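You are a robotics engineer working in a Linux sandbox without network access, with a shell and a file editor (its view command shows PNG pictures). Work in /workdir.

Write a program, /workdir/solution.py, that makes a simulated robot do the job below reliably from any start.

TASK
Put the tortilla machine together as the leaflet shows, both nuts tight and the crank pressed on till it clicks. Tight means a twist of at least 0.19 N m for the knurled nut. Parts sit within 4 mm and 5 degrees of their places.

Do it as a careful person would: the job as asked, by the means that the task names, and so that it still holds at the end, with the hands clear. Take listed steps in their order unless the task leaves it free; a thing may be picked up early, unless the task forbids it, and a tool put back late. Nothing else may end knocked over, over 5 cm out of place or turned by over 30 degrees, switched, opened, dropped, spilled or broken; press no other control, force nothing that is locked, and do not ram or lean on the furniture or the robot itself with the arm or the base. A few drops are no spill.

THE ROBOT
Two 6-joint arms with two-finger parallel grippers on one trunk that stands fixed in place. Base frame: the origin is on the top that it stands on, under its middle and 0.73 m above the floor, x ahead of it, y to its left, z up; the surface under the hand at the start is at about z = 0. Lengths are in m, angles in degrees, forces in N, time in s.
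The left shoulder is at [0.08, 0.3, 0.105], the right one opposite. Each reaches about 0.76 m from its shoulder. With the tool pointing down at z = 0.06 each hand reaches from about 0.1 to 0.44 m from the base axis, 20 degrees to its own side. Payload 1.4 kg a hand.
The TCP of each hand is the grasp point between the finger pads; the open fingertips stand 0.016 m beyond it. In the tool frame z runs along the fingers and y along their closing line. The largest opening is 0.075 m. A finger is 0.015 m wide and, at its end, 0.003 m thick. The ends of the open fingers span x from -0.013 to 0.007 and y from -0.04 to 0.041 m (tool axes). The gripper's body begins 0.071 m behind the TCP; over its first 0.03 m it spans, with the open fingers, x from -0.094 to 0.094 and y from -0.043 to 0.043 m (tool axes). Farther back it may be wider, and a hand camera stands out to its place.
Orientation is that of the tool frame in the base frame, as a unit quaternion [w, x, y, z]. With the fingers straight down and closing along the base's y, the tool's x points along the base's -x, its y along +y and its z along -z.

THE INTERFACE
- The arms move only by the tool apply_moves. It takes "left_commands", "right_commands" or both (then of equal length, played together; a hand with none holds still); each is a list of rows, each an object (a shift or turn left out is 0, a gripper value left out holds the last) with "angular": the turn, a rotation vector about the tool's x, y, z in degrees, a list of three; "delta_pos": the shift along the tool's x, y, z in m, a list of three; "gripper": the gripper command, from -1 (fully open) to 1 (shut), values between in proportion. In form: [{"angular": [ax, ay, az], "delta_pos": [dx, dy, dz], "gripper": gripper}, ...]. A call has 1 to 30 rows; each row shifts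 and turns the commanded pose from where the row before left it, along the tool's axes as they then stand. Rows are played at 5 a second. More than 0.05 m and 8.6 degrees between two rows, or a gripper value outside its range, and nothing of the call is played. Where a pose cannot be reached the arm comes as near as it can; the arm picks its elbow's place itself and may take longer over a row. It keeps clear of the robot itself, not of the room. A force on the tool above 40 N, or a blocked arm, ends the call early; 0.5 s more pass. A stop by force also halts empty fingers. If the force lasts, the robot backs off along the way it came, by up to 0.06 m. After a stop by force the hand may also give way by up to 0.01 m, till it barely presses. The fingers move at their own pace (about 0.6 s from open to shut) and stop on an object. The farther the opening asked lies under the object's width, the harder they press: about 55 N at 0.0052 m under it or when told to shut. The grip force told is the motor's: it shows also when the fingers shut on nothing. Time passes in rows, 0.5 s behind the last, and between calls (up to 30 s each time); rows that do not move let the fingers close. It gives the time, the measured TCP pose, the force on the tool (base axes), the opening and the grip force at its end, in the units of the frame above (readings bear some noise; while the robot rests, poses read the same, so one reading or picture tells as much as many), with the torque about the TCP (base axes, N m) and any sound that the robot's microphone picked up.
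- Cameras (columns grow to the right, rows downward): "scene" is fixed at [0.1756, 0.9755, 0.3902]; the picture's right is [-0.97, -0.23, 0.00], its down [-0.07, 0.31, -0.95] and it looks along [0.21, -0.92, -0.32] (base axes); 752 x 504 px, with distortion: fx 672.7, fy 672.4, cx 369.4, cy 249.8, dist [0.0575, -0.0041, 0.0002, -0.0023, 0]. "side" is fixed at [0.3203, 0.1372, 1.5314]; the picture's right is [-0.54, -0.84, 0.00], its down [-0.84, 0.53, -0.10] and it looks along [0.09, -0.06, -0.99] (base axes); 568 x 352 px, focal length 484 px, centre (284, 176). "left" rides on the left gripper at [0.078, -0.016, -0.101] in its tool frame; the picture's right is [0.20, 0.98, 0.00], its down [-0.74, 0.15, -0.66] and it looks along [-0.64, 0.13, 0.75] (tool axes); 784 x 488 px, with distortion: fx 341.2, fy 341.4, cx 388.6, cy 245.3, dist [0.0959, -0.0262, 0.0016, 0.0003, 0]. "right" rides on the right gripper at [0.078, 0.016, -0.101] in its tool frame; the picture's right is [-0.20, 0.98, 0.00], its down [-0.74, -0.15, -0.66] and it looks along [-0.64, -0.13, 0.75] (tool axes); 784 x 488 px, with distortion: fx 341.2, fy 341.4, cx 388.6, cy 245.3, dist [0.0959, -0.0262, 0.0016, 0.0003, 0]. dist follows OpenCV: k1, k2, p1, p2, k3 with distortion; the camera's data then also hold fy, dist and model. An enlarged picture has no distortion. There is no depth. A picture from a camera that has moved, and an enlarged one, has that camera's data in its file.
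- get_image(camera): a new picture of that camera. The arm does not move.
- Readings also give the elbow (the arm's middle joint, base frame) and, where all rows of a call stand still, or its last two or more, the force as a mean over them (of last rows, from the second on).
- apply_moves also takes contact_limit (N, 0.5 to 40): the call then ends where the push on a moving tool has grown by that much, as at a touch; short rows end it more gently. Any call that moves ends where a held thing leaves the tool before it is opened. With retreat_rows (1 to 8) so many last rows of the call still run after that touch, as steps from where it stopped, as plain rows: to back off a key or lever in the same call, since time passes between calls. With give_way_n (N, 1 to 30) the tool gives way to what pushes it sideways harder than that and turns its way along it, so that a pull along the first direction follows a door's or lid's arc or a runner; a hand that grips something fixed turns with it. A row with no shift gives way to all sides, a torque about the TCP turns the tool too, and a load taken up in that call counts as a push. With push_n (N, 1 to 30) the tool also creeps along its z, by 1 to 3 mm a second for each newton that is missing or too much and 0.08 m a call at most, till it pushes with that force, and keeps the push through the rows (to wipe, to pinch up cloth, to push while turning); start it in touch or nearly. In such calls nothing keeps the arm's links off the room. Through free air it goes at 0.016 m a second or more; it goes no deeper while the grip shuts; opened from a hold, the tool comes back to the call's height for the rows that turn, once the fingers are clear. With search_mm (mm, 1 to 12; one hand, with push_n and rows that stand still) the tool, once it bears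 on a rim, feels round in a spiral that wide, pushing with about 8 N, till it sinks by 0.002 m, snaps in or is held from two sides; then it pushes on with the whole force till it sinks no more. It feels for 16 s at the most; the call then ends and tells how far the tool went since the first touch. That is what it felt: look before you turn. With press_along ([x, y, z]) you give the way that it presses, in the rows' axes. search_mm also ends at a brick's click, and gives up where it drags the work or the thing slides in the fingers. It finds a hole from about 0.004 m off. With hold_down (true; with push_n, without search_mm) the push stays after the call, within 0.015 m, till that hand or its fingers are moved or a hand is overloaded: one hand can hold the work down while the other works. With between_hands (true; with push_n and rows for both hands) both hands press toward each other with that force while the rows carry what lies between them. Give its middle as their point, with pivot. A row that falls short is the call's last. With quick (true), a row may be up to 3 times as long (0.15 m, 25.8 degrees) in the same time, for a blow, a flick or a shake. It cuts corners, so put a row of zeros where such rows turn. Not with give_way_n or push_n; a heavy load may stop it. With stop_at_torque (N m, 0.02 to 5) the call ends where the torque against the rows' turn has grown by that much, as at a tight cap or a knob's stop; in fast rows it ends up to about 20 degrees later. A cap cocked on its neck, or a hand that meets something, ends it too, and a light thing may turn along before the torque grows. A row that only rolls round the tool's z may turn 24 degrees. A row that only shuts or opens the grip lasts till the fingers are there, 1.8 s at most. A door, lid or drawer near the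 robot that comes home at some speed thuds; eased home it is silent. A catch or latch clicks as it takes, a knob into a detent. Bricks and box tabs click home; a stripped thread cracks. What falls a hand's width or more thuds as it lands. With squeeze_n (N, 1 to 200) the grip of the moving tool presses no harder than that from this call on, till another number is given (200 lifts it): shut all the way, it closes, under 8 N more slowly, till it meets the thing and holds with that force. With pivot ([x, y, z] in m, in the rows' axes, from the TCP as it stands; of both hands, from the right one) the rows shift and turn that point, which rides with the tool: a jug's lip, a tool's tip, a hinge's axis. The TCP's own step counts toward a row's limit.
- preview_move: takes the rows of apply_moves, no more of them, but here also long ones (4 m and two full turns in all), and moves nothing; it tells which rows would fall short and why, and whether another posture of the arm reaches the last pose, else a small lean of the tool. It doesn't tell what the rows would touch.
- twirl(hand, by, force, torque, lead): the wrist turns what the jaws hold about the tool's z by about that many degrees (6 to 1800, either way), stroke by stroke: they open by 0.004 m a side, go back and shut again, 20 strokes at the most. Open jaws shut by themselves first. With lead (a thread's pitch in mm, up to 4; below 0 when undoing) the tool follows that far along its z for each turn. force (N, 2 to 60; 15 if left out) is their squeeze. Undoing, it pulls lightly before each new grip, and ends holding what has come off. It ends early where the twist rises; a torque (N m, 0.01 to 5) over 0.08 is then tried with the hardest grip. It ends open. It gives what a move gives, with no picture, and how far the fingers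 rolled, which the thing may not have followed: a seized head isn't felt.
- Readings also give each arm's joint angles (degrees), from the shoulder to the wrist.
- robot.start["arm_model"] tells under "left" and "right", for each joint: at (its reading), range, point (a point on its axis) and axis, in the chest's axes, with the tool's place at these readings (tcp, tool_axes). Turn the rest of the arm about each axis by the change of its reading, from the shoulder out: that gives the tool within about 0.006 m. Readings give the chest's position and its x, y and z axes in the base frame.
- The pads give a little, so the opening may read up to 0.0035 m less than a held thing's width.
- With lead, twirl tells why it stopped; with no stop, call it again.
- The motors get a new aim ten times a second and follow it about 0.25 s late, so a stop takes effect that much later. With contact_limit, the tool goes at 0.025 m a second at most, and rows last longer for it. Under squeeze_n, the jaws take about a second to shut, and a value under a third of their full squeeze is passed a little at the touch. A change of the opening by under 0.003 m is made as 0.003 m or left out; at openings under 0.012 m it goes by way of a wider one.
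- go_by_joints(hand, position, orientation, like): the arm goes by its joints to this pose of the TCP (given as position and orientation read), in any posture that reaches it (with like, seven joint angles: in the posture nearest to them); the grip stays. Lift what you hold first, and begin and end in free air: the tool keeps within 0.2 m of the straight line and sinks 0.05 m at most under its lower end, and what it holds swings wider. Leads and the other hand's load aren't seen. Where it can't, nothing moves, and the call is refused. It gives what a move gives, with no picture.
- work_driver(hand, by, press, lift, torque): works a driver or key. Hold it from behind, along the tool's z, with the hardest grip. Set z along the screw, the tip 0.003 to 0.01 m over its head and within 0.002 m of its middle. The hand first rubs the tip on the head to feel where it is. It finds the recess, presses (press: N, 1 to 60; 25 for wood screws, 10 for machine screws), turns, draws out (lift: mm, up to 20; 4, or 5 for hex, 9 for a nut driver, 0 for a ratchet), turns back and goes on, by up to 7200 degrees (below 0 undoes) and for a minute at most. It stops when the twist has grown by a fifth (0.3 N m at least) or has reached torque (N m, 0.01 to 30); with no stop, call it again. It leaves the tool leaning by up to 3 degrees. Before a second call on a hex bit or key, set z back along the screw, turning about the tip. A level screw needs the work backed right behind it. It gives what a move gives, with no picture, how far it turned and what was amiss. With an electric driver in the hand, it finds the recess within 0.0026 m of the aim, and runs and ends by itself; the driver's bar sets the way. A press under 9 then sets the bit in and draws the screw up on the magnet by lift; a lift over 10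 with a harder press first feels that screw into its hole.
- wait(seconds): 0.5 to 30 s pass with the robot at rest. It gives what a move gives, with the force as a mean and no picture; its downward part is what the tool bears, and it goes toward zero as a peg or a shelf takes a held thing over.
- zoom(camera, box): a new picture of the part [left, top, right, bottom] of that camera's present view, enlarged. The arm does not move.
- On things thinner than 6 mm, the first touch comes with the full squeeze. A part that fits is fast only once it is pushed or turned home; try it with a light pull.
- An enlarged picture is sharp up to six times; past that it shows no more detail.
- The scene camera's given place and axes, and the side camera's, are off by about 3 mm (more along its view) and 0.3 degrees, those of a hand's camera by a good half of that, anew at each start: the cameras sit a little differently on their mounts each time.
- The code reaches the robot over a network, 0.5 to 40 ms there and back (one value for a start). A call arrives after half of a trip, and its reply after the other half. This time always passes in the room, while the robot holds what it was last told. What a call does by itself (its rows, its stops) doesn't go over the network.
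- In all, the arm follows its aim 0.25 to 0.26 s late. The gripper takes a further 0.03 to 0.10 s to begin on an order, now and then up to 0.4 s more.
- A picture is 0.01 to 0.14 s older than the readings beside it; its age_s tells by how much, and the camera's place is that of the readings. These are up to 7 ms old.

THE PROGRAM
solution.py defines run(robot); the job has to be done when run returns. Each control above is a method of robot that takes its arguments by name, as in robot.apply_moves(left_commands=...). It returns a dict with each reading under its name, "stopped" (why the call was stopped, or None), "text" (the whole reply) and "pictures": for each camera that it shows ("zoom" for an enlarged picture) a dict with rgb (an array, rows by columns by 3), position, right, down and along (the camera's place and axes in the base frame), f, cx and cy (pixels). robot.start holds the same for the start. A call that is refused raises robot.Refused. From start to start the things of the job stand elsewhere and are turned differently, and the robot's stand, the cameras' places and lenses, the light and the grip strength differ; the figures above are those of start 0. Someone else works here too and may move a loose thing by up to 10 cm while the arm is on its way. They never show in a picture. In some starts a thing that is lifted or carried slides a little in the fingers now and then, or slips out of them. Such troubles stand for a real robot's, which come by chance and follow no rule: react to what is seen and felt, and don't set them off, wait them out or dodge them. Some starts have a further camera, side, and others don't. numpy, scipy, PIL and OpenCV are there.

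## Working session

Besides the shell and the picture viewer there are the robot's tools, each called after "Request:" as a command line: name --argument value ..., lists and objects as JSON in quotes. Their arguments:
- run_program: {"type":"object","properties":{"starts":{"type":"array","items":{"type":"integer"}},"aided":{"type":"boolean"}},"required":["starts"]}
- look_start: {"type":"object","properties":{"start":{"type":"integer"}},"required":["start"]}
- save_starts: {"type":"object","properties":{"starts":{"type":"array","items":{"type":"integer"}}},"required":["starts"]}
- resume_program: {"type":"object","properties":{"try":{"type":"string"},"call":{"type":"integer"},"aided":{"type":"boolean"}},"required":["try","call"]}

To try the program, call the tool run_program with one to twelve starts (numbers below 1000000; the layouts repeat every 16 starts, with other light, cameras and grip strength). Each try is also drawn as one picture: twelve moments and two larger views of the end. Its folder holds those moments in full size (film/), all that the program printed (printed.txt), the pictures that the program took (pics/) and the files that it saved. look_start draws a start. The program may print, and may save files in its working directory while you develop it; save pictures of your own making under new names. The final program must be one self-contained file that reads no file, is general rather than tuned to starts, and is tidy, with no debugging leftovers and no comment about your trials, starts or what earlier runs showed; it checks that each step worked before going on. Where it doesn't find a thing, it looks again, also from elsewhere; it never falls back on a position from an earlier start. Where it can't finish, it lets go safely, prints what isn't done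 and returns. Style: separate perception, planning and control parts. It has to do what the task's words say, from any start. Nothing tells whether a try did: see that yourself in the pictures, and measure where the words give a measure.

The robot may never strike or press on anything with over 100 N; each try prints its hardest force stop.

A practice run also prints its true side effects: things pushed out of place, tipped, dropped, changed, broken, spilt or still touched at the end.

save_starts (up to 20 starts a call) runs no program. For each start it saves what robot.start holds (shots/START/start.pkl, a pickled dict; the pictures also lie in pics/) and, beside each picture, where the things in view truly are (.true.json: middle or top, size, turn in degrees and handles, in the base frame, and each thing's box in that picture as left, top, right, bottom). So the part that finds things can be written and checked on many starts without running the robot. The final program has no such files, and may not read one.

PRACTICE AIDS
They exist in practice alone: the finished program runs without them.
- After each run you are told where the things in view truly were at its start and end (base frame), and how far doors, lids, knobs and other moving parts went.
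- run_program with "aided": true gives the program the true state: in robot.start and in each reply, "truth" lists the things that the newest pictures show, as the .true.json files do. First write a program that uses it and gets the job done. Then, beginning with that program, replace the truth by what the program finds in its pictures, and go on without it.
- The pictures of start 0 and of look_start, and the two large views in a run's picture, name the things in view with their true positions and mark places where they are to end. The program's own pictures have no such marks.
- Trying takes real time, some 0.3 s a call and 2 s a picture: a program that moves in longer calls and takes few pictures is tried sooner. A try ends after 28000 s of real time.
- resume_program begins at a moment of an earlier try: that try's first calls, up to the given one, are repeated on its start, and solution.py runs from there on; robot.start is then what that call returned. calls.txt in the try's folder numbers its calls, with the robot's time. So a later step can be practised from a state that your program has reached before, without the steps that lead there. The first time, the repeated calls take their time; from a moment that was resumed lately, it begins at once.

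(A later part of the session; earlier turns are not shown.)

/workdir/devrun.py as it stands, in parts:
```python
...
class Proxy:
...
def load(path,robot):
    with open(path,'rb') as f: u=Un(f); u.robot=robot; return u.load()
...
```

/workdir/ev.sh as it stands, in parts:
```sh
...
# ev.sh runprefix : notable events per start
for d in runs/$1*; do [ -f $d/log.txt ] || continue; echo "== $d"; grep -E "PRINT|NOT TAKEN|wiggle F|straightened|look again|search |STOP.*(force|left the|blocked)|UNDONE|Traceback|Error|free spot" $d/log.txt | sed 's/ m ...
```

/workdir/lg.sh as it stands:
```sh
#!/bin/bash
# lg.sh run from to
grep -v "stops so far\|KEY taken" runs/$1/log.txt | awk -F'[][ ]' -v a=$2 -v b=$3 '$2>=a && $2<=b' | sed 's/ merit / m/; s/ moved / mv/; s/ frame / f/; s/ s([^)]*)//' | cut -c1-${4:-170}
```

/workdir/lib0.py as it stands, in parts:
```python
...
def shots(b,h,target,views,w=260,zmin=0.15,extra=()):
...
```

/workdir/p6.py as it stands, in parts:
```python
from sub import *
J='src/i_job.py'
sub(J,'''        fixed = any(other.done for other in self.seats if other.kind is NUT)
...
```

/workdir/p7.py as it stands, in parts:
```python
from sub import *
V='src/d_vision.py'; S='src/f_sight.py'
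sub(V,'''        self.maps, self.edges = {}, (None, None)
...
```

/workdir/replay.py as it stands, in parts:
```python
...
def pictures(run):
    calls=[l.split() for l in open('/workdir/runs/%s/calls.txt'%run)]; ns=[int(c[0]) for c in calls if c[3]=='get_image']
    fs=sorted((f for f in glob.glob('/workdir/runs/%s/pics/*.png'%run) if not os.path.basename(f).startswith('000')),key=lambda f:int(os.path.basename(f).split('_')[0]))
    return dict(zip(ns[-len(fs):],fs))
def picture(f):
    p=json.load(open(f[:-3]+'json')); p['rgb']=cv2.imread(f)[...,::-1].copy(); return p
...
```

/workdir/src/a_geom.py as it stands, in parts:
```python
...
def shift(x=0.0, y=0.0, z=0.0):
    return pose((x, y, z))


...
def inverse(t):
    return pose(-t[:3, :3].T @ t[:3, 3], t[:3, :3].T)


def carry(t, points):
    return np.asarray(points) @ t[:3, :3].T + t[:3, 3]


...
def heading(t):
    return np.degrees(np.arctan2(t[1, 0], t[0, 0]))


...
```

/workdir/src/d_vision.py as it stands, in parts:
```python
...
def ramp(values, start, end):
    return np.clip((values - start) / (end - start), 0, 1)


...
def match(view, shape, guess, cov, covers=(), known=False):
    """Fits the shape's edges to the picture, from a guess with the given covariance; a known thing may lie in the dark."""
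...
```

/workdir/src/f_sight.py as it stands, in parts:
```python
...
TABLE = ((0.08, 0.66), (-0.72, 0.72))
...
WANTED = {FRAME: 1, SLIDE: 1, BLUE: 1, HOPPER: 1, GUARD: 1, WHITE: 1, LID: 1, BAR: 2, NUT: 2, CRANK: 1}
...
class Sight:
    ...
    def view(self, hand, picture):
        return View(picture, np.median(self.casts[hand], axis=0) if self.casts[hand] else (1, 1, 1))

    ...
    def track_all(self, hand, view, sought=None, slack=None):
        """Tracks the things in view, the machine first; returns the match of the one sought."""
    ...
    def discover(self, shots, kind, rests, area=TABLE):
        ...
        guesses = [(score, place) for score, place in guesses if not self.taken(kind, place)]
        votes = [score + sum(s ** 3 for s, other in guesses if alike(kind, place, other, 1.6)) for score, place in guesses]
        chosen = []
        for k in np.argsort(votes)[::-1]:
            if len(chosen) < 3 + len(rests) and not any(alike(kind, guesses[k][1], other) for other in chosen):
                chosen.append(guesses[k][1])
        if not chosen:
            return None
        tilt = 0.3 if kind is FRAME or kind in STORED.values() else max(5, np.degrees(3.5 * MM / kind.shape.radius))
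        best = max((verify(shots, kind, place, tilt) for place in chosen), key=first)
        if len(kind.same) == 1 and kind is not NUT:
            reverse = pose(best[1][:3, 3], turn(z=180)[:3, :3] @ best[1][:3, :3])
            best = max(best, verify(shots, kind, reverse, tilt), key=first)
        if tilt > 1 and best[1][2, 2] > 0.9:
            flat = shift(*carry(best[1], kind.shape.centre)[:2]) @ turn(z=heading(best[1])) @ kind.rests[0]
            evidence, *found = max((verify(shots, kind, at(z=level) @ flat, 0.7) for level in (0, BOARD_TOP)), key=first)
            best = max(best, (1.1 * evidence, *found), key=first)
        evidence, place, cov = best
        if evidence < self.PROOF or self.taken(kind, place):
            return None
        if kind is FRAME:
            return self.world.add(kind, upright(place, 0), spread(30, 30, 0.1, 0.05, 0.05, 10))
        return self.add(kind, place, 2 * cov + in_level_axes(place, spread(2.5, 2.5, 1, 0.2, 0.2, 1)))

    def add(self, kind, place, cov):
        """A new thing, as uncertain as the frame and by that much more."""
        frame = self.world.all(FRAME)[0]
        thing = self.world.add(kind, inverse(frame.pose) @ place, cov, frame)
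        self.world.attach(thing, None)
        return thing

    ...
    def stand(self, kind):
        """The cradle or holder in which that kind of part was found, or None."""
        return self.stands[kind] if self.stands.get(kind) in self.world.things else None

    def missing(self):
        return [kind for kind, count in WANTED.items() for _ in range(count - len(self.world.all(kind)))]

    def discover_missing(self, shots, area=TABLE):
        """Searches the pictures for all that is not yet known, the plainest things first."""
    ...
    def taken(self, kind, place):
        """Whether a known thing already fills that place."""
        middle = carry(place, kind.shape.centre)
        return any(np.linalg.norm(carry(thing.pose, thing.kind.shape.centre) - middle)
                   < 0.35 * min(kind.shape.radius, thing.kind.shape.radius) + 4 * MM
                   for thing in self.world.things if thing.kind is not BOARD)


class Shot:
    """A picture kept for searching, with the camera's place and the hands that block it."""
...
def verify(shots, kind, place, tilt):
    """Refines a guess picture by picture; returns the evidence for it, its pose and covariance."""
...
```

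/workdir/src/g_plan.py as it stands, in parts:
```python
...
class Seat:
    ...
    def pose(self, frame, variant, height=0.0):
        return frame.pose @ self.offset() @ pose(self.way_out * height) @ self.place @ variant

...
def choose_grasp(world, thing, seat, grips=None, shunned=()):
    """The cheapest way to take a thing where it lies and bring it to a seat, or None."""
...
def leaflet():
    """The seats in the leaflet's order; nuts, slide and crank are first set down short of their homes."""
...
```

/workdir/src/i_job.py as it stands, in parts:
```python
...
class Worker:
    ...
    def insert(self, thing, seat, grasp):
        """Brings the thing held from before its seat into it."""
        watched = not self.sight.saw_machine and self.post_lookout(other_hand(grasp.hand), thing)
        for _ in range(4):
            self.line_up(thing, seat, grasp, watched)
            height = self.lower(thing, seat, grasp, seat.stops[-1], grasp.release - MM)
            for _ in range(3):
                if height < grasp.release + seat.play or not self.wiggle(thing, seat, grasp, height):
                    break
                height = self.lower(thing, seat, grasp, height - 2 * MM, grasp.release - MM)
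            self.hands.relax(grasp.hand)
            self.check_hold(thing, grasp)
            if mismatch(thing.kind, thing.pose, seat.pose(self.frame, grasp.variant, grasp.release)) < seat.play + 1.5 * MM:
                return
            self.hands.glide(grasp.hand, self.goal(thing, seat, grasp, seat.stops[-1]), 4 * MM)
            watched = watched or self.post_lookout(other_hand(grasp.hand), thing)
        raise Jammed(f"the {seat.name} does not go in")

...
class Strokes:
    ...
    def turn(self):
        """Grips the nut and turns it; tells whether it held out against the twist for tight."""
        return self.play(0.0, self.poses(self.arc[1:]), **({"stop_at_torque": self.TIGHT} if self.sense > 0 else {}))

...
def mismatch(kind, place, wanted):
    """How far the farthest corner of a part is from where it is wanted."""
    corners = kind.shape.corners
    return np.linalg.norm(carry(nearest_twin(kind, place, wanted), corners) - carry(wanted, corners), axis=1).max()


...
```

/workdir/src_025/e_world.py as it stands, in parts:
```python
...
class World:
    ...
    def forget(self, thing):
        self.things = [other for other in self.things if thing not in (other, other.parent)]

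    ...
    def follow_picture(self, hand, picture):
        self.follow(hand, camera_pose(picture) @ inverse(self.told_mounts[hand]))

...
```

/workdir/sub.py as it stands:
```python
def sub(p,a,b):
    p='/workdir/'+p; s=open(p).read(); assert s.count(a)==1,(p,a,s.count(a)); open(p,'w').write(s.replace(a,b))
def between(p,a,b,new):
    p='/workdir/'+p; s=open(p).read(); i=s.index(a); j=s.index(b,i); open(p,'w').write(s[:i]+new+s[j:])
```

```bash
cd /workdir && for d in runs/02[5-9]_start*; do [ -f $d/log.txt ] || continue; awk '/approach nut/{p=1} p&&/ lower/{l=$0; w=1} p&&w&&/look . nut/{print l " => " $0; w=0} /stroke/{p=0}' $d/log.txt | sed -E 's/\[[0-9]+ [0-9]+s\] +//g; s/\[[-0-9. ]+\]//g; s/lower .*->-1.0://g; s/look.* at //; s/ s\(.*//' | tr '\n' ';'; echo; done | grep .
```

```text
 -0.6  => (-0.3 -68.1 118.9|0.1 0.0 74.9); 0.6  => (-1.2 68.4 119.4|0.9 -0.3 -164.9);
 0.1  => (-0.1 -68.7 119.3|-0.3 -0.4 -164.6); 0.1  => (0.1 67.6 119.4|-0.3 0.2 -44.9);
 0.5  => (0.5 -67.8 120.3|0.3 -0.2 15.0); 1.7  => (0.6 67.1 121.3|-0.6 -0.9 -30.1);
 -0.7  => (-0.2 -67.6 119.1|0.8 0.6 179.7); -0.7  => (-0.7 67.2 118.2|-0.4 0.7 164.1);
 -1.2  => (-1.0 -67.7 118.4|0.3 0.1 -120.5); -0.5  => (-0.4 67.0 118.5|-0.4 0.1 -30.2);
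 -0.5  => (0.4 -68.1 118.6|0.3 -0.1 -14.7); 0.5  => (0.5 67.3 119.5|-0.4 0.1 44.6);
 -1.0  => (-1.0 -67.6 118.1|-0.1 0.1 89.9); 0.1  => (-0.1 67.1 118.8|-0.3 0.1 119.7);
 -0.5  => (-0.2 -68.2 119.3|-0.3 -0.1 -59.8); -0.2  => (-0.6 67.3 119.0|-0.0 -0.0 -60.1);
 -0.6  => (-0.8 -68.4 118.4|-0.3 0.2 179.9); -0.4  => (-0.5 67.2 118.7|-0.5 0.7 104.8);
 -0.5  => (4.7 -70.0 118.5|-1.5 -0.4 120.1); -0.5  => (7.0 -68.7 118.6|-1.2 -0.5 119.9); -0.6  => (6.1 -68.4 118.5|-1.2 -0.4 119.9); -1.1  => (7.2 -69.0 118.3|-1.5 0.1 119.9); -1.7  => (0.4 -68.4 117.6|-0.3 -0.2 179.9); -1.1  => (-0.5 67.7 118.1|-0.2 -0.2 -29.6);
 -0.6  => (-0.4 -66.9 118.5|-0.2 0.3 15.1); 0.3  => (-0.5 68.0 119.5|-0.5 0.4 74.9);
 -1.2  => (-1.5 -67.6 117.9|0.1 -0.5 105.3); 1.5  => (-0.3 67.5 120.7|-0.1 0.4 134.7);
 1.9  => (0.4 -67.9 121.2|-0.2 -0.2 -45.0); 0.1  => (0.5 67.4 120.1|-0.9 -0.1 30.0);
 -0.6  => (-0.9 -67.8 118.3|-0.1 -0.6 179.7); -0.6  => (-0.3 68.3 118.8|-0.4 0.1 180.0);
 0.7  => (-0.1 -68.2 119.5|-0.4 0.4 74.9); -0.4  => (0.2 67.5 118.3|-0.2 -0.4 -15.4);
 0.7  => (-0.7 -67.4 119.6|0.3 0.1 29.8); -0.5  => (-0.8 66.8 118.5|0.0 0.5 119.8);
 0.9  => (-0.0 -67.8 120.4|-0.6 0.0 29.8); 0.2  => (0.5 67.3 119.2|-0.2 -0.1 30.0);
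 1.3  => (-0.3 -68.3 120.9|-0.6 -0.3 105.1); -0.3  => (-0.5 67.7 118.8|0.3 0.3 105.0);
 3.3  => (0.4 -68.4 122.4|-1.2 -0.1 15.1); -0.7  => (-0.2 -67.2 118.2|-0.3 -0.3 15.0); -0.3  => (-0.2 68.6 119.0|-0.2 -0.3 74.8);
 1.2  => (0.3 -68.2 121.3|0.8 -1.0 -164.7); 3.3  => (-0.2 68.0 122.4|-0.2 -0.9 -45.1);
 -0.6  => (0.6 -68.7 118.7|0.1 -0.3 -75.2); -1.3  => (-0.7 67.2 118.1|-0.3 -0.2 -60.0);
 -0.7  => (1.1 -67.1 118.4|-0.2 -0.1 15.6); 0.1  => (0.3 67.8 119.2|-0.1 -0.2 -15.2);
 -0.7  => (-0.4 -67.7 118.6|0.2 0.2 179.9); -0.5  => (-0.1 68.4 118.7|0.1 -0.2 -15.1);
 0.6  => (-0.5 -67.1 120.4|-0.2 -0.4 165.0); -0.3  => (-0.5 67.1 118.8|-0.4 0.2 -134.9);
 -1.1  => (-0.0 -69.0 117.9|-0.1 -0.1 105.2); 0.1  => (0.4 68.7 119.5|0.5 -0.3 -164.9);
```

```bash
cd /workdir && for s in 1008 1011 1013; do echo == $s; grep -E "SLIP|FOUND|TRUE|trouble|searched|checkpoint drop" runs/029_start$s/log.txt | sed 's/ cpu.*//; s/ [0-9]*s\]/]/' | cut -c1-170; done
```

```text
== 1008
[48] SLIP crank row 5 from (266.7 -242.9 68.8|-0.9 11.7 -1.7)
[48] trouble slipped
[53] searched; missing []
[53] FOUND crank (269.5 -269.4 11.8|-1.5 -0.9 -2.1) tilt 2 grasp None
[53]    TRUE [('crank', [296, -299, 18], -2.0, 90)]
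[53] == checkpoint drop
[63] SLIP slide row 4 from (335.9 -160.7 97.9|5.4 -9.1 -7.4)
[63] trouble slipped
[70] searched; missing []
[70] FOUND slide (330.1 -187.5 9.6|0.1 0.2 -7.1) tilt 0 grasp 0.0
[70]    TRUE [('slide', [332, -184, 23], -97.0, 0)]
[70] == checkpoint drop
[81] SLIP lid row 5 from (380.5 -334.8 112.0|1.7 6.0 155.4)
[81] trouble slipped
[88] searched; missing []
[88] FOUND lid (396.0 -347.6 7.9|1.1 0.3 151.4) tilt 1 grasp 0.9
[88]    TRUE [('lid', [399, -345, 25], -118.0, 0), ('slide', [332, -184, 23], -97.0, 0)]
[88] == checkpoint drop
[99] SLIP hopper row 7 from (457.5 -134.0 123.8|2.0 -1.9 -0.4)
[99] trouble slipped
[106] searched; missing []
[106] FOUND hopper (461.8 -178.2 5.3|-0.7 0.8 0.2) tilt 1 grasp 0.6
[106]    TRUE [('hopper', [465, -173, 33], -89.0, 1), ('lid', [399, -345, 25], -118.0, 0)]
[106] == checkpoint drop
[117] SLIP gear guard row 6 from (416.3 220.2 69.7|-1.3 -0.0 42.3)
[117] trouble slipped
[124] searched; missing []
[124] FOUND gear guard (508.6 259.5 9.9|-63.6 -51.2 64.4) tilt 76 grasp None
[124]    TRUE [('guard', [463, 273, 25], -13.0, 77)]
[124] == checkpoint drop
[130] searched; missing []
[130]    TRUE [('nut', [439, 291, 17], 31.0, 13), ('nut', [289, 200, 16], -90.0, 0)]
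[130] == checkpoint drop
[136] searched; missing []
[136]    TRUE [('nut', [439, 291, 17], 31.0, 13), ('nut', [289, 200, 16], -90.0, 0)]
[136] == checkpoint drop
[147] SLIP bearing bar row 4 from (421.2 142.7 109.9|1.5 -3.8 44.0)
[147] trouble slipped
[154] searched; missing []
[154] FOUND bearing bar (543.9 143.1 7.0|35.1 -50.9 -86.5) tilt 55 grasp 5.8
[154]    TRUE [('bar', [446, 172, 45], 153.0, 10), ('bar', [432, 434, 22], -174.0, 0)]
[154] == checkpoint drop
[166] SLIP bearing bar row 4 from (457.1 357.9 62.9|0.8 0.1 81.1)
[166] trouble slipped
[173] searched; missing []
[173] FOUND bearing bar (434.9 432.0 9.6|-0.6 -1.2 96.3) tilt 1 grasp 1.3
[173]    TRUE [('bar', [446, 172, 45], 153.0, 10), ('bar', [432, 434, 22], -174.0, 0)]
[173] == checkpoint drop
[183] SLIP blue roller row 7 from (351.9 280.0 125.4|0.7 -3.5 -0.6)
[183] trouble slipped
[190] searched; missing []
[190] FOUND blue roller (331.1 335.1 32.6|0.4 -0.1 -0.0) tilt 0 grasp None
[190]    TRUE [('roller', [375, 353, 35], 180.0, 90), ('roller', [295, 364, 35], -180.0, 90)]
[190] == checkpoint drop
[196] searched; missing []
[196]    TRUE [('roller', [375, 353, 35], 180.0, 90), ('roller', [295, 364, 35], -180.0, 90)]
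[196] == checkpoint drop
== 1011
[48] SLIP crank row 5 from (294.3 -287.2 139.9|-10.5 -21.3 -8.1)
[48] trouble slipped
[55] searched; missing []
[55] FOUND crank (299.9 -301.2 15.0|-4.4 1.8 6.0) tilt 5 grasp 4.7
[55]    TRUE [('crank', [331, -328, 18], 7.0, 90)]
[55] == checkpoint drop
[67] SLIP slide row 5 from (334.3 -41.2 127.8|8.7 -11.2 6.4)
[67] trouble slipped
[76] searched; missing []
[76] FOUND slide (338.4 -95.1 24.0|-8.7 -12.7 3.0) tilt 15 grasp 0.1
[76]    TRUE [('slide', [339, -95, 34], -87.0, 13)]
[76] == checkpoint drop
[88] SLIP lid row 4 from (416.7 -460.1 161.4|-17.4 12.3 74.2)
[88] trouble slipped
[95] searched; missing []
[95] FOUND lid (452.9 -417.9 4.8|5.6 -3.2 69.4) tilt 6 grasp 0.8
[95]    TRUE [('lid', [455, -415, 22], -20.0, 7), ('slide', [339, -95, 34], -87.0, 13)]
[95] == checkpoint drop
[107] SLIP hopper row 6 from (458.2 -128.2 103.5|-3.0 -4.0 1.4)
[107] trouble slipped
[115] searched; missing []
[115] FOUND hopper (460.7 -163.0 7.9|0.1 -0.1 -178.3) tilt 0 grasp 1.7
[115]    TRUE [('hopper', [462, -161, 34], -88.0, 0), ('lid', [455, -415, 22], -20.0, 7)]
[115] == checkpoint drop
[126] SLIP gear guard row 5 from (438.7 308.1 67.9|-1.5 -0.5 53.1)
[126] trouble slipped
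[133] searched; missing []
[133] FOUND gear guard (501.9 376.0 20.6|-26.4 -82.2 95.8) tilt 74 grasp None
[133]    TRUE [('guard', [466, 343, 38], -6.0, 75)]
[133] == checkpoint drop
[144] SLIP nut row 4 from (352.1 258.0 67.9|0.1 -0.6 -12.7)
[144] trouble slipped
[151] searched; missing []
[151] FOUND nut (351.9 264.3 6.8|0.3 -0.3 -0.3) tilt 0 grasp 1.0
[151]    TRUE [('nut', [351, 261, 16], -89.0, 0), ('nut', [296, 261, 16], -89.0, 0)]
[151] == checkpoint drop
[161] SLIP nut row 6 from (330.1 192.5 145.3|-6.5 -15.5 33.0)
[161] trouble slipped
[168] searched; missing []
[168] FOUND nut (267.4 220.8 0.7|9.5 1.4 0.0) tilt 10 grasp 1.4
[168]    TRUE [('nut', [351, 261, 16], -89.0, 0), ('nut', [267, 216, 9], 109.0, 11)]
[168] == checkpoint drop
[174] searched; missing []
[174]    TRUE [('bar', [438, 334, 22], 5.0, 0), ('bar', [447, 251, 22], -89.0, 0)]
[174] == checkpoint drop
[180] searched; missing []
[180]    TRUE [('bar', [438, 334, 22], 5.0, 0), ('bar', [447, 251, 22], -89.0, 0)]
[180] == checkpoint drop
[190] SLIP blue roller row 4 from (329.9 399.4 95.9|1.8 -1.3 1.3)
[190] trouble slipped
[224] searched; missing ['blue roller']
[224]    TRUE [('roller', [379, 415, 35], -179.0, 90), ('roller', [299, 425, 35], -179.0, 90)]
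[224] == checkpoint drop
[236] SLIP white roller row 5 from (402.8 388.8 117.6|0.8 -2.1 1.0)
[236] trouble slipped
[270] searched; missing ['blue roller', 'white roller']
[270]    TRUE [('roller', [379, 415, 35], -179.0, 90), ('roller', [298, 425, 35], -179.0, 90)]
[270] == checkpoint drop
== 1013
[47] SLIP crank row 4 from (271.7 -274.0 79.6|-4.2 7.8 -8.6)
[47] trouble slipped
[54] searched; missing []
[54] FOUND crank (281.2 -288.1 18.0|0.7 -1.3 -15.2) tilt 1 grasp 1.7
[54]    TRUE [('crank', [298, -324, 18], -15.0, 90)]
[54] == checkpoint drop
[64] SLIP slide row 7 from (383.6 -93.0 147.3|11.4 -12.1 -8.9)
[64] trouble slipped
[71] searched; missing []
[71] FOUND slide (387.8 -113.8 12.0|1.8 -1.1 -9.5) tilt 2 grasp 0.0
[71]    TRUE [('slide', [388, -113, 25], -99.0, 2)]
[71] == checkpoint drop
[81] SLIP lid row 5 from (517.3 -431.9 214.7|-30.3 6.5 132.1)
[81] trouble slipped
[88] searched; missing []
[88] FOUND lid (521.5 -409.1 5.6|8.7 2.7 137.3) tilt 7 grasp 3.0
[88]    TRUE [('lid', [524, -406, 23], 48.0, 7), ('slide', [388, -113, 25], -99.0, 2)]
[88] == checkpoint drop
[98] SLIP hopper row 4 from (465.9 -126.6 86.9|-2.7 -1.7 171.0)
[98] trouble slipped
[105] searched; missing []
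[105] FOUND hopper (478.5 -185.5 13.0|12.4 -0.9 170.4) tilt 8 grasp 0.9
[105]    TRUE [('hopper', [482, -183, 39], -99.0, 8), ('lid', [524, -406, 23], 48.0, 7)]
[105] == checkpoint drop
[117] SLIP gear guard row 7 from (413.1 217.2 70.4|-1.9 -0.7 40.3)
[117] trouble slipped
[151] searched; missing []
[151] FOUND gear guard (441.8 400.8 -3.5|19.1 -22.0 98.4) tilt 26 grasp None
[151]    TRUE [('guard', [437, 378, 34], 180.0, 85)]
[151] == checkpoint drop
[162] SLIP nut row 6 from (338.1 134.1 135.1|0.4 0.2 -0.9)
[162] trouble slipped
[169] searched; missing []
[169] FOUND nut (348.1 188.3 3.8|-5.1 -32.9 13.1) tilt 33 grasp None
[169]    TRUE [('nut', [339, 188, 16], 113.0, 180), ('nut', [289, 200, 16], -90.0, 0)]
[169] == checkpoint drop
[180] SLIP nut row 7 from (314.4 126.4 137.2|-2.1 3.1 -29.9)
[180] trouble slipped
[187] searched; missing []
[187] FOUND nut (327.2 161.4 -0.4|-3.7 -24.5 1.7) tilt 25 grasp None
[187]    TRUE [('nut', [339, 188, 16], 113.0, 180), ('nut', [318, 160, 14], 84.0, 140)]
[187] == checkpoint drop
[197] SLIP bearing bar row 5 from (349.3 119.7 127.2|-2.0 -5.5 1.0)
[197] trouble slipped
[204] searched; missing []
[204] FOUND bearing bar (401.5 166.9 6.5|-0.2 -0.3 2.6) tilt 0 grasp 2.5
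[204]    TRUE [('bar', [396, 166, 22], -87.0, 0), ('bar', [440, 188, 22], -90.0, 0)]
[204] == checkpoint drop
[214] SLIP bearing bar row 6 from (433.6 122.8 102.2|-1.2 0.8 0.8)
[214] trouble slipped
[221] searched; missing []
[221] FOUND bearing bar (478.2 233.4 6.7|-0.8 -0.2 101.7) tilt 1 grasp 2.6
[221]    TRUE [('bar', [396, 166, 22], -87.0, 0), ('bar', [472, 234, 22], -168.0, 0)]
[221] == checkpoint drop
[235] SLIP blue roller row 6 from (341.4 303.5 114.1|1.1 -0.9 -0.5)
[235] trouble slipped
[242] searched; missing []
[242] FOUND blue roller (334.7 347.7 32.8|0.5 0.1 -0.2) tilt 1 grasp None
[242]    TRUE [('roller', [376, 353, 35], 0.0, 90), ('roller', [330, 352, 31], -180.0, 90)]
[242] == checkpoint drop
[248] searched; missing []
[248]    TRUE [('roller', [376, 353, 35], 0.0, 90), ('roller', [330, 352, 31], -180.0, 90)]
[248] == checkpoint drop
```

```bash
cd /workdir && grep -H -E "STOP.*left the" runs/02*/log.txt | cut -c1-220; cat t31.py | head -30
```

```text
runs/024_start10/log.txt:[301 583s] STOP apply_moves stopped in row 6 (left hand): the held thing left the tool; the commanded pose is now the measured one
runs/024_start15/log.txt:[301 578s] STOP apply_moves stopped in row 5 (right hand): the held thing left the tool; the commanded pose is now the measured one
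runs/024_start5/log.txt:[464 858s] STOP apply_moves stopped in row 4 (left hand): the held thing left the tool; the commanded pose is now the measured one
runs/026_start32/log.txt:[129 215s] STOP apply_moves stopped in row 6 (left hand): the held thing left the tool; the commanded pose is now the measured one
runs/026_start35/log.txt:[132 217s] STOP apply_moves stopped in row 6 (left hand): the held thing left the tool; the commanded pose is now the measured one
runs/026_start35/log.txt:[370 716s] STOP apply_moves stopped in row 6 (right hand): the held thing left the tool; the commanded pose is now the measured one
runs/027_start63/log.txt:[338 700s] STOP apply_moves stopped in row 5 (left hand): the held thing left the tool; the commanded pose is now the measured one
from devrun import *
def moves(run):
    out=[]
    with open('runs/%s/moves.pkl'%run,'rb') as f:
        try:
            while 1: out.append(pickle.load(f))
        except EOFError: return out
if __name__=='__main__':
  run,cp,a,b=sys.argv[1],*map(int,sys.argv[2:5])
  job=load('runs/%s/st/%d.pkl'%(run,cp),None); w=job.world
  for n,k,rep,held in moves(run):
    if a<=n<=b:
        hand=[h for h in HANDS if h+'_commands' in k][0]; tool=w.tools[hand]
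        T=inverse(job.frame.pose)@tool.pose_at(joints_for(hand,read_pose(rep,hand)))
        pts=carry(T,hand_points(rep[hand+'_opening'])[0])
        print(n,len(k[hand+'_commands']),hand[0],'low %.1f'%((pts[:,2].min()*1e3-BAR_TOP)),'pt',(carry(T,[-0.002,0,0.0105])*1e3).round(1),'lean %.0f'%np.degrees(np.arccos(-T[2,2])),'yaw %.0f'%np.degrees(np.arctan2(T[1,1],T[0,1])),'op %.1f'%(rep[hand+'_opening']*1e3),rep[hand+'_contact_force'],rep[hand+'_wrist_torque'][2],(rep['stopped'] or '')[:30])
```

```bash
cd /workdir && for a in "024_start10 297 303" "024_start15 297 303" "024_start5 459 465" "026_start32 125 137" "026_start35 128 141" "026_start35 366 378" "027_start63 334 346"; do set -- $a; echo "== $1"; ./lg.sh $1 $2 $3 130 | grep -v "KEY\|checkpoint"; done; grep -h "side effects\|dropped\|fell" runs/026_start3[25]/*.txt runs/027_start63/*.txt | head; ls runs/026_start32
```

```text
== 024_start10
[297 574s]  stroke 4 [0.1, -1.4, 1.5] [-0.03, 0.07, 0.17] 22.4 lag (-3.4 1.0 -0.8|-0.2 -1.3 -1.3)
[298 578s]  stroke 16 [0.0, -0.4, 0.9] [0.04, -0.03, 0.02] 32.2 lag (-1.7 -1.6 -1.8|0.3 -0.0 0.2)
[299 578s]  look l nut m0.78  mv(-0.0 -0.0 -0.1|-0.0 0.0 -0.1) at (-0.1 68.6 112.7|-0.5 0.4 -179.7) f0.58
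[300 580s]  stroke 7 [2.4, -2.1, 2.1] [0.24, 0.24, 0.05] 22.0 lag (-5.5 -1.0 -0.4|0.3 -0.6 -1.1)
[301 583s] STOP apply_moves stopped in row 6 (left hand): the held thing left the tool; the commanded pose is now the measured one
[301 583s] PRINT nut: the left hand was stopped (stopped in row 6 (left hand): the held thing left the tool; the commanded pose is
[303 588s]  look l nut m0.83  mv(-0.1 -0.1 -0.2|-0.0 0.1 -0.3) at (0.0 68.7 112.5|-0.4 0.4 -180.0) f0.67
== 024_start15
[297 572s]  stroke 16 [0.0, 0.4, 1.6] [0.01, 0.02, -0.02] 31.7 lag (-0.3 0.3 -0.9|0.2 -0.0 0.1)
[298 572s]  look r nut m0.79  mv(0.0 0.0 0.2|-0.1 0.0 0.0) at (-0.3 -67.9 113.3|-0.0 -0.2 106.4) f0.70
[299 575s]  stroke 7 [0.7, 1.7, -0.6] [-0.03, 0.08, 0.11] 23.4 lag (-2.9 -0.4 -0.6|0.1 -0.6 -1.6)
[300 576s]  stroke 6 [0.9, -0.3, -0.7] [0.15, 0.09, 0.19] 22.1 lag (-10.6 0.7 1.5|0.1 -2.7 -1.5)
[301 578s] STOP apply_moves stopped in row 5 (right hand): the held thing left the tool; the commanded pose is now the measured on
[301 578s] PRINT nut: the right hand was stopped (stopped in row 5 (right hand): the held thing left the tool; the commanded pose 
== 024_start5
[459 846s]  fingers l 0.0 -> 11.3 F 55.1
[463 855s]  look l gear guard m0.90  mv(17.3 -3.1 -2.2|-2.0 -11.9 1.8) at (-9.6 104.9 41.3|0.6 -6.1 1.8) f0.50
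[464 858s] STOP apply_moves stopped in row 4 (left hand): the held thing left the tool; the commanded pose is now the measured one
[464 858s] PRINT gear guard: the left hand was stopped (stopped in row 4 (left hand): the held thing left the tool; the commanded 
[465 859s]  fingers l 0.0 -> 0.0 F 41.1
[465 859s] search [353.  95. 107.] ['gear guard']
== 026_start32
[128 213s]  fingers l 0.0 -> 17.2 F 54.7
[129 215s] STOP apply_moves stopped in row 6 (left hand): the held thing left the tool; the commanded pose is now the measured one
[129 215s] PRINT bearing bar: the left hand was stopped (stopped in row 6 (left hand): the held thing left the tool; the commanded
[129 215s] FAILED bearing bar 
[130 216s]  fingers l 0.0 -> 0.0 F 40.0
[130 216s] search [434. 434.  39.] ['bearing bar']
[136 224s] searched; missing []
== 026_start35
[131 215s]  fingers l 0.0 -> 17.2 F 58.8
[132 217s] STOP apply_moves stopped in row 6 (left hand): the held thing left the tool; the commanded pose is now the measured one
[132 217s] PRINT bearing bar: the left hand was stopped (stopped in row 6 (left hand): the held thing left the tool; the commanded
[132 217s] FAILED bearing bar 
[133 218s]  fingers l 0.0 -> 0.0 F 44.4
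[133 218s] search [445. 335.  37.] ['bearing bar']
[139 228s] searched; missing []
[141 234s]  look l bearing bar m0.88  mv(-0.2 -0.5 -0.1|-0.3 -0.1 0.0) at (115.4 252.2 9.1|-0.8 -1.2 93.9) fram 0.74/1258
== 026_start35
[367 711s]  fingers r 0.0 -> 24.8 F 59.8
[369 712s]  look r lid m0.66  mv(-0.5 0.0 0.0|-1.0 0.7 0.1) at (147.8 -467.7 33.3|-0.2 1.1 67.7) -
[370 716s] STOP apply_moves stopped in row 6 (right hand): the held thing left the tool; the commanded pose is now the measured on
[370 716s] PRINT lid: the right hand was stopped (stopped in row 6 (right hand): the held thing left the tool; the commanded pose 
[370 716s] FAILED lid 
[371 717s]  fingers r 0.0 -> 0.0 F 45.3
[371 717s] search [ 477. -382.  101.] ['lid']
[377 724s] searched; missing []
== 027_start63
[335 695s]  fingers l 0.0 -> 11.7 F 50.1
[337 697s]  look l gear guard m0.87  mv(1.6 -0.9 1.2|-0.6 -0.5 0.1) at (144.0 368.0 34.3|-1.1 -1.7 90.1) -
[338 700s] STOP apply_moves stopped in row 5 (left hand): the held thing left the tool; the commanded pose is now the measured one
[338 700s] PRINT gear guard: the left hand was stopped (stopped in row 5 (left hand): the held thing left the tool; the commanded 
[338 700s] FAILED gear guard 
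[339 700s]  fingers l 0.0 -> 0.0 F 35.5
[339 700s] search [458. 251.  56.] ['gear guard']
[345 708s] searched; missing []
[345 708s] approach: no grasp
[345 708s] PRINT gear guard: the gear guard cannot be gripped where it lies
[345 708s] FAILED gear guard 
[345 708s] approach: no grasp
[345 708s] PRINT gear guard: the gear guard cannot be gripped where it lies
[345 708s] FAILED gear guard 
[345 708s] approach: no grasp
[345 708s] PRINT gear guard: the gear guard cannot be gripped where it lies
[345 708s] FAILED gear guard 
[345 708s] approach: no grasp
[345 708s] PRINT gear guard: the gear guard cannot be gripped where it lies
[345 708s] FAILED gear guard 
[345 708s] approach: no grasp
[345 708s] PRINT gear guard: the gear guard cannot be gripped where it lies
[345 708s] FAILED gear guard 
calls.txt
film
film.png
log.txt
moves.pkl
ov
pics
printed.txt
solution.py
st
```

```bash
cd /workdir
cat > t50.py <<'E'
"""offline: repeat the searches of the drop runs"""
from replay import *
import re,ast
from multiprocessing import Pool
def cases():
    for run in sys.argv[1:]:
        slip=None; true=''
        for l in open('runs/%s/log.txt'%run):
            n=re.match(r'\[(\d+)',l)
            if not n: continue
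            n=int(n[1])
            if 'SLIP' in l: slip=(n,l.split('SLIP ')[1].split(' row')[0])
            if 'TRUE' in l: true=l.split('TRUE ')[1].strip()
            if 'checkpoint drop' in l and slip: yield run,slip[0],n,slip[1],true; slip=None
        if run=='029_start66': yield run,260,276,'nut','278 297 16'
def one(case):
    run,a,b,name,true=case
    class R: start=None; Refused=Exception
    job=load('runs/%s/st/%d.pkl'%(run,b),Proxy(R)); w=job.world; s=job.sight
    kind=[k for k in WANTED if k.name==name][0]
    if kind not in s.missing(): w.forget(w.all(kind)[-1])
    others=[k for k in s.missing() if k is not kind]
    pics=[(n,f) for n,f in sorted(pictures(run).items()) if a<n<=b]; shots=[]; near=job.last_seen; t0=time.time()
    for count,reach in ((3,.16),(4,.3),(9,1)):
        if not pics: break
        for n,f in pics[:count]:
            hand='left' if 'left' in f else 'right'; p=picture(f); w.follow_picture(hand,p); view=s.view(hand,p); s.track_all(hand,view); shots.append(Shot(s,hand,view))
        pics=pics[count:]
        s.discover_missing(shots,[np.clip([c-reach,c+reach],*e) for c,e in zip(near,TABLE)])
        if kind not in s.missing(): break
    if kind in s.missing(): return '%s %d %s MISSING true %s'%(run,b,name,true)
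    t=w.all(kind)[-1]; seat=[x for x in leaflet() if x.kind is kind][0]; g=choose_grasp(w,t,seat)
    return '%s %d %s (%d shots %.0fs) mid %s tilt %.0f grasp %s true %s'%(run[-4:],b,name,len(shots),time.time()-t0,(carry(t.pose,kind.shape.centre)*1e3).round().astype(int),np.degrees(np.arccos(t.pose[2,2])),g and round(g.cost,1),true[:90])
if __name__=='__main__':
    with Pool(3) as p:
        for r in p.imap(one,list(cases())): print(r,flush=True)
E
cat > p8.py <<'E'
from sub import *
f='src/f_sight.py'
between(f,'''        tilt = 0.3 if kind is FRAME or kind in STORED''','''        if evidence < self.PROOF or self.taken(kind, place):''','''        evidence, place, cov = self.refine(shots, kind, chosen)
''')
sub(f,'''    def add(self, kind, place, cov):
''','''    def refine(self, shots, kind, guesses):
        """The best of the guesses, also turned about, laid flat or back in its stand, as verify gives it."""
        def weight(result):
            return result[0] * (1 - 0.5 * ramp(abs(self.hover(kind, result[1])), 2.5 * MM, 6 * MM))

        tilt = 0.3 if kind is FRAME or kind in STORED.values() else max(5, np.degrees(3.5 * MM / kind.shape.radius))
        best = max((verify(shots, kind, place, tilt) for place in guesses), key=weight)
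        if len(kind.same) == 1 and kind is not NUT:
            reverse = pose(best[1][:3, 3], turn(z=180)[:3, :3] @ best[1][:3, :3])
            best = max(best, verify(shots, kind, reverse, tilt), key=weight)
        if tilt > 1 and best[1][2, 2] > 0.8:
            flat = shift(*carry(best[1], kind.shape.centre)[:2]) @ turn(z=heading(best[1])) @ kind.rests[0]
            evidence, *found = max((verify(shots, kind, at(z=level) @ flat, 0.7) for level in (0, BOARD_TOP)), key=weight)
            best = max(best, (1.1 * evidence, *found), key=weight)
        return best if self.stand(kind) is None else max(best, verify(shots, kind, self.stand(kind).pose, 0.7), key=first)

    def hover(self, kind, place):
        """How high a part at that place would be above the boards and the table, once the boards are known."""
        corners, boards = carry(place, kind.shape.corners), self.world.all(BOARD)
        over = [np.all(np.abs(carry(inverse(board.pose), corners)) < BOARD.shape.half_size + EZ, axis=1) for board in boards]
        return np.min(corners[:, 2] - BOARD_TOP * MM * np.any(over, axis=0)) if len(boards) == 2 else 0.0

    def add(self, kind, place, cov):
''')
sub(f,'''for thing in self.world.things if thing.kind is not BOARD)


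class Shot''','''for thing in self.world.things if thing.kind in WANTED)


class Shot''')
f='src/i_job.py'
sub(f,'''            if mismatch(thing.kind, thing.pose, seat.pose(self.frame, grasp.variant, grasp.release)) < seat.play + 1.5 * MM:
''','''            leeway = seat.play + (1.5 if height < grasp.release + seat.play else 0.4) * MM
            if mismatch(thing.kind, thing.pose, seat.pose(self.frame, grasp.variant, grasp.release)) < leeway:
''')
E
cat sub.py; python p8.py; sed -n '/def discover(/,/def refine/p' src/f_sight.py; nproc; python t50.py 029_start66 029_start1008 029_start1011 029_start1013
```

```text
def sub(p,a,b):
    p='/workdir/'+p; s=open(p).read(); assert s.count(a)==1,(p,a,s.count(a)); open(p,'w').write(s.replace(a,b))
def between(p,a,b,new):
    p='/workdir/'+p; s=open(p).read(); i=s.index(a); j=s.index(b,i); open(p,'w').write(s[:i]+new+s[j:])
    def discover(self, shots, kind, rests, area=TABLE):
        """Searches pictures for one more thing of a kind, and believes it if they agree on it."""
        guesses = []
        for shot in shots:
            shot.covers = shot.hands + self.things_before(shot.camera)
            free = shot.view.free_of([cover[:2] for cover in shot.covers])
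            guesses += [guess for rest in rests for guess in scan(shot.view, shot.camera, kind, rest, area, free)]
        guesses = [(score, place) for score, place in guesses if not self.taken(kind, place)]
        votes = [score + sum(s ** 3 for s, other in guesses if alike(kind, place, other, 1.6)) for score, place in guesses]
        chosen = []
        for k in np.argsort(votes)[::-1]:
            if len(chosen) < 3 + len(rests) and not any(alike(kind, guesses[k][1], other) for other in chosen):
                chosen.append(guesses[k][1])
        if not chosen:
            return None
        evidence, place, cov = self.refine(shots, kind, chosen)
        if evidence < self.PROOF or self.taken(kind, place):
            return None
        if kind is FRAME:
            return self.world.add(kind, upright(place, 0), spread(30, 30, 0.1, 0.05, 0.05, 10))
        return self.add(kind, place, 2 * cov + in_level_axes(place, spread(2.5, 2.5, 1, 0.2, 0.2, 1)))

    def refine(self, shots, kind, guesses):
2
rt66 276 nut (7 shots 20s) mid [280 295  12] tilt 0 grasp 4.6 true 278 297 16
1008 53 crank (2 shots 3s) mid [ 293 -302   17] tilt 1 grasp 2.4 true [('crank', [296, -299, 18], -2.0, 90)]
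1008 70 slide (3 shots 6s) mid [ 330 -189   24] tilt 0 grasp 0.0 true [('slide', [332, -184, 23], -97.0, 0)]
1008 88 lid (3 shots 5s) mid [ 396 -347   25] tilt 1 grasp 0.9 true [('lid', [399, -345, 25], -118.0, 0), ('slide', [332, -184, 23], -97.0, 0)]
1008 106 hopper (3 shots 6s) mid [ 462 -178   32] tilt 1 grasp 0.6 true [('hopper', [465, -173, 33], -89.0, 1), ('lid', [399, -345, 25], -118.0, 0)]
1008 124 gear guard (3 shots 10s) mid [462 270  25] tilt 76 grasp None true [('guard', [463, 273, 25], -13.0, 77)]
1008 154 bearing bar (3 shots 8s) mid [533 182  12] tilt 42 grasp 8.4 true [('bar', [446, 172, 45], 153.0, 10), ('bar', [432, 434, 22], -174.0, 0)]
1008 173 bearing bar (3 shots 7s) mid [435 432  23] tilt 1 grasp 1.3 true [('bar', [446, 172, 45], 153.0, 10), ('bar', [432, 434, 22], -174.0, 0)]
1008 190 blue roller (3 shots 8s) mid [331 339  33] tilt 0 grasp None true [('roller', [375, 353, 35], 180.0, 90), ('roller', [295, 364, 35], -180.0, 90)]
1011 55 crank (3 shots 4s) mid [ 329 -331   17] tilt 2 grasp 2.4 true [('crank', [331, -328, 18], 7.0, 90)]
1011 76 slide (3 shots 8s) mid [336 -92  35] tilt 13 grasp 0.1 true [('slide', [339, -95, 34], -87.0, 13)]
1011 95 lid (3 shots 4s) mid [ 453 -420   22] tilt 6 grasp 0.8 true [('lid', [455, -415, 22], -20.0, 7), ('slide', [339, -95, 34], -87.0, 13)]
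1011 115 hopper (3 shots 7s) mid [ 461 -162   34] tilt 0 grasp 1.7 true [('hopper', [462, -161, 34], -88.0, 0), ('lid', [455, -415, 22], -20.0, 7)]
1011 133 gear guard (3 shots 12s) mid [466 346  38] tilt 74 grasp None true [('guard', [466, 343, 38], -6.0, 75)]
1011 151 nut (3 shots 7s) mid [351 264  14] tilt 0 grasp 1.5 true [('nut', [351, 261, 16], -89.0, 0), ('nut', [296, 261, 16], -89.0, 0)]
1011 168 nut (3 shots 7s) mid [267 220   8] tilt 10 grasp 1.6 true [('nut', [351, 261, 16], -89.0, 0), ('nut', [267, 216, 9], 109.0, 11)]
1011 224 blue roller (3 shots 8s) mid [300 430  36] tilt 1 grasp 0.4 true [('roller', [379, 415, 35], -179.0, 90), ('roller', [299, 425, 35], -179.0, 90)]
1011 270 white roller (3 shots 9s) mid [380 422  36] tilt 1 grasp 0.1 true [('roller', [379, 415, 35], -179.0, 90), ('roller', [298, 425, 35], -179.0, 90)]
1013 54 crank (3 shots 4s) mid [ 297 -327   18] tilt 2 grasp 1.6 true [('crank', [298, -324, 18], -15.0, 90)]
1013 71 slide (3 shots 6s) mid [ 387 -114   27] tilt 2 grasp 0.0 true [('slide', [388, -113, 25], -99.0, 2)]
1013 88 lid (3 shots 4s) mid [ 524 -410   23] tilt 7 grasp 3.0 true [('lid', [524, -406, 23], 48.0, 7), ('slide', [388, -113, 25], -99.0, 2)]
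1013 105 hopper (3 shots 6s) mid [ 482 -186   39] tilt 8 grasp 0.9 true [('hopper', [482, -183, 39], -99.0, 8), ('lid', [524, -406, 23], 48.0, 7)]
1013 151 gear guard (3 shots 9s) mid [461 389  11] tilt 103 grasp None true [('guard', [437, 378, 34], 180.0, 85)]
1013 169 nut (3 shots 5s) mid [344 188   9] tilt 34 grasp None true [('nut', [339, 188, 16], 113.0, 180), ('nut', [289, 200, 16], -90.0, 0)]
1013 187 nut (3 shots 5s) mid [324 162   7] tilt 25 grasp None true [('nut', [339, 188, 16], 113.0, 180), ('nut', [318, 160, 14], 84.0, 140)]
1013 204 bearing bar (3 shots 5s) mid [401 167  21] tilt 0 grasp 3.0 true [('bar', [396, 166, 22], -87.0, 0), ('bar', [440, 188, 22], -90.0, 0)]
1013 221 bearing bar (3 shots 5s) mid [477 233  21] tilt 1 grasp 2.2 true [('bar', [396, 166, 22], -87.0, 0), ('bar', [472, 234, 22], -168.0, 0)]
1013 242 blue roller (3 shots 5s) mid [335 352  33] tilt 1 grasp None true [('roller', [376, 353, 35], 0.0, 90), ('roller', [330, 352, 31], -180.0, 90)]
```

```bash
cd /workdir && cat crop.py | head -20; ls runs/029_start1008/ov | tail -8; python crop.py 029_start1008 186:0,0,784,488 188:0,0,784,488 190:0,0,784,488
```

```text
"""crop.py run call:x0,y0,x1,y1[:o] ... (coordinates as in the overlay; o = overlay instead of raw)"""
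import sys,cv2,numpy as np,glob,os
def pictures(run):
    calls=[l.split() for l in open('/workdir/runs/%s/calls.txt'%run)]; ns=[int(c[0]) for c in calls if c[3]=='get_image']
    fs=sorted((f for f in glob.glob('/workdir/runs/%s/pics/*.png'%run) if not os.path.basename(f).startswith('000')),key=lambda f:int(os.path.basename(f).split('_')[0]))
    return dict(zip(ns[-len(fs):],fs))
ims=[]; box=None
for a in sys.argv[1:]:
    if '_start' in a or a=='rp': run=a; continue
    f,*b=a.split(':')
    if b and ',' in b[0]: box=list(map(int,b[0].split(',')))
    x0,y0,x1,y1=box
    im=(cv2.imread('runs/%s/ov/%04d.jpg'%(run,int(f))) if 'o' in b else cv2.imread(pictures(run)[int(f)])[::-1,::-1])[y0:y1,x0:x1]
    s=min(500/im.shape[1],400/im.shape[0]); im=cv2.resize(im,None,fx=s,fy=s,interpolation=cv2.INTER_CUBIC); cv2.putText(im,f,(5,20),0,0.6,(255,0,255),2); ims.append(im)
H,W=max(i.shape[0] for i in ims),max(i.shape[1] for i in ims); ims=[np.pad(i,((0,H-i.shape[0]),(0,W-i.shape[1]),(0,0))) for i in ims]
while len(ims)>3 and len(ims)%3: ims.append(ims[0]*0)
cv2.imwrite('v/a.jpg',np.vstack([np.hstack(ims[i:i+3]) for i in range(0,len(ims),3)]))
0177.jpg
0182.jpg
0186.jpg
0188.jpg
0190.jpg
0192.jpg
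0194.jpg
0196.jpg
```

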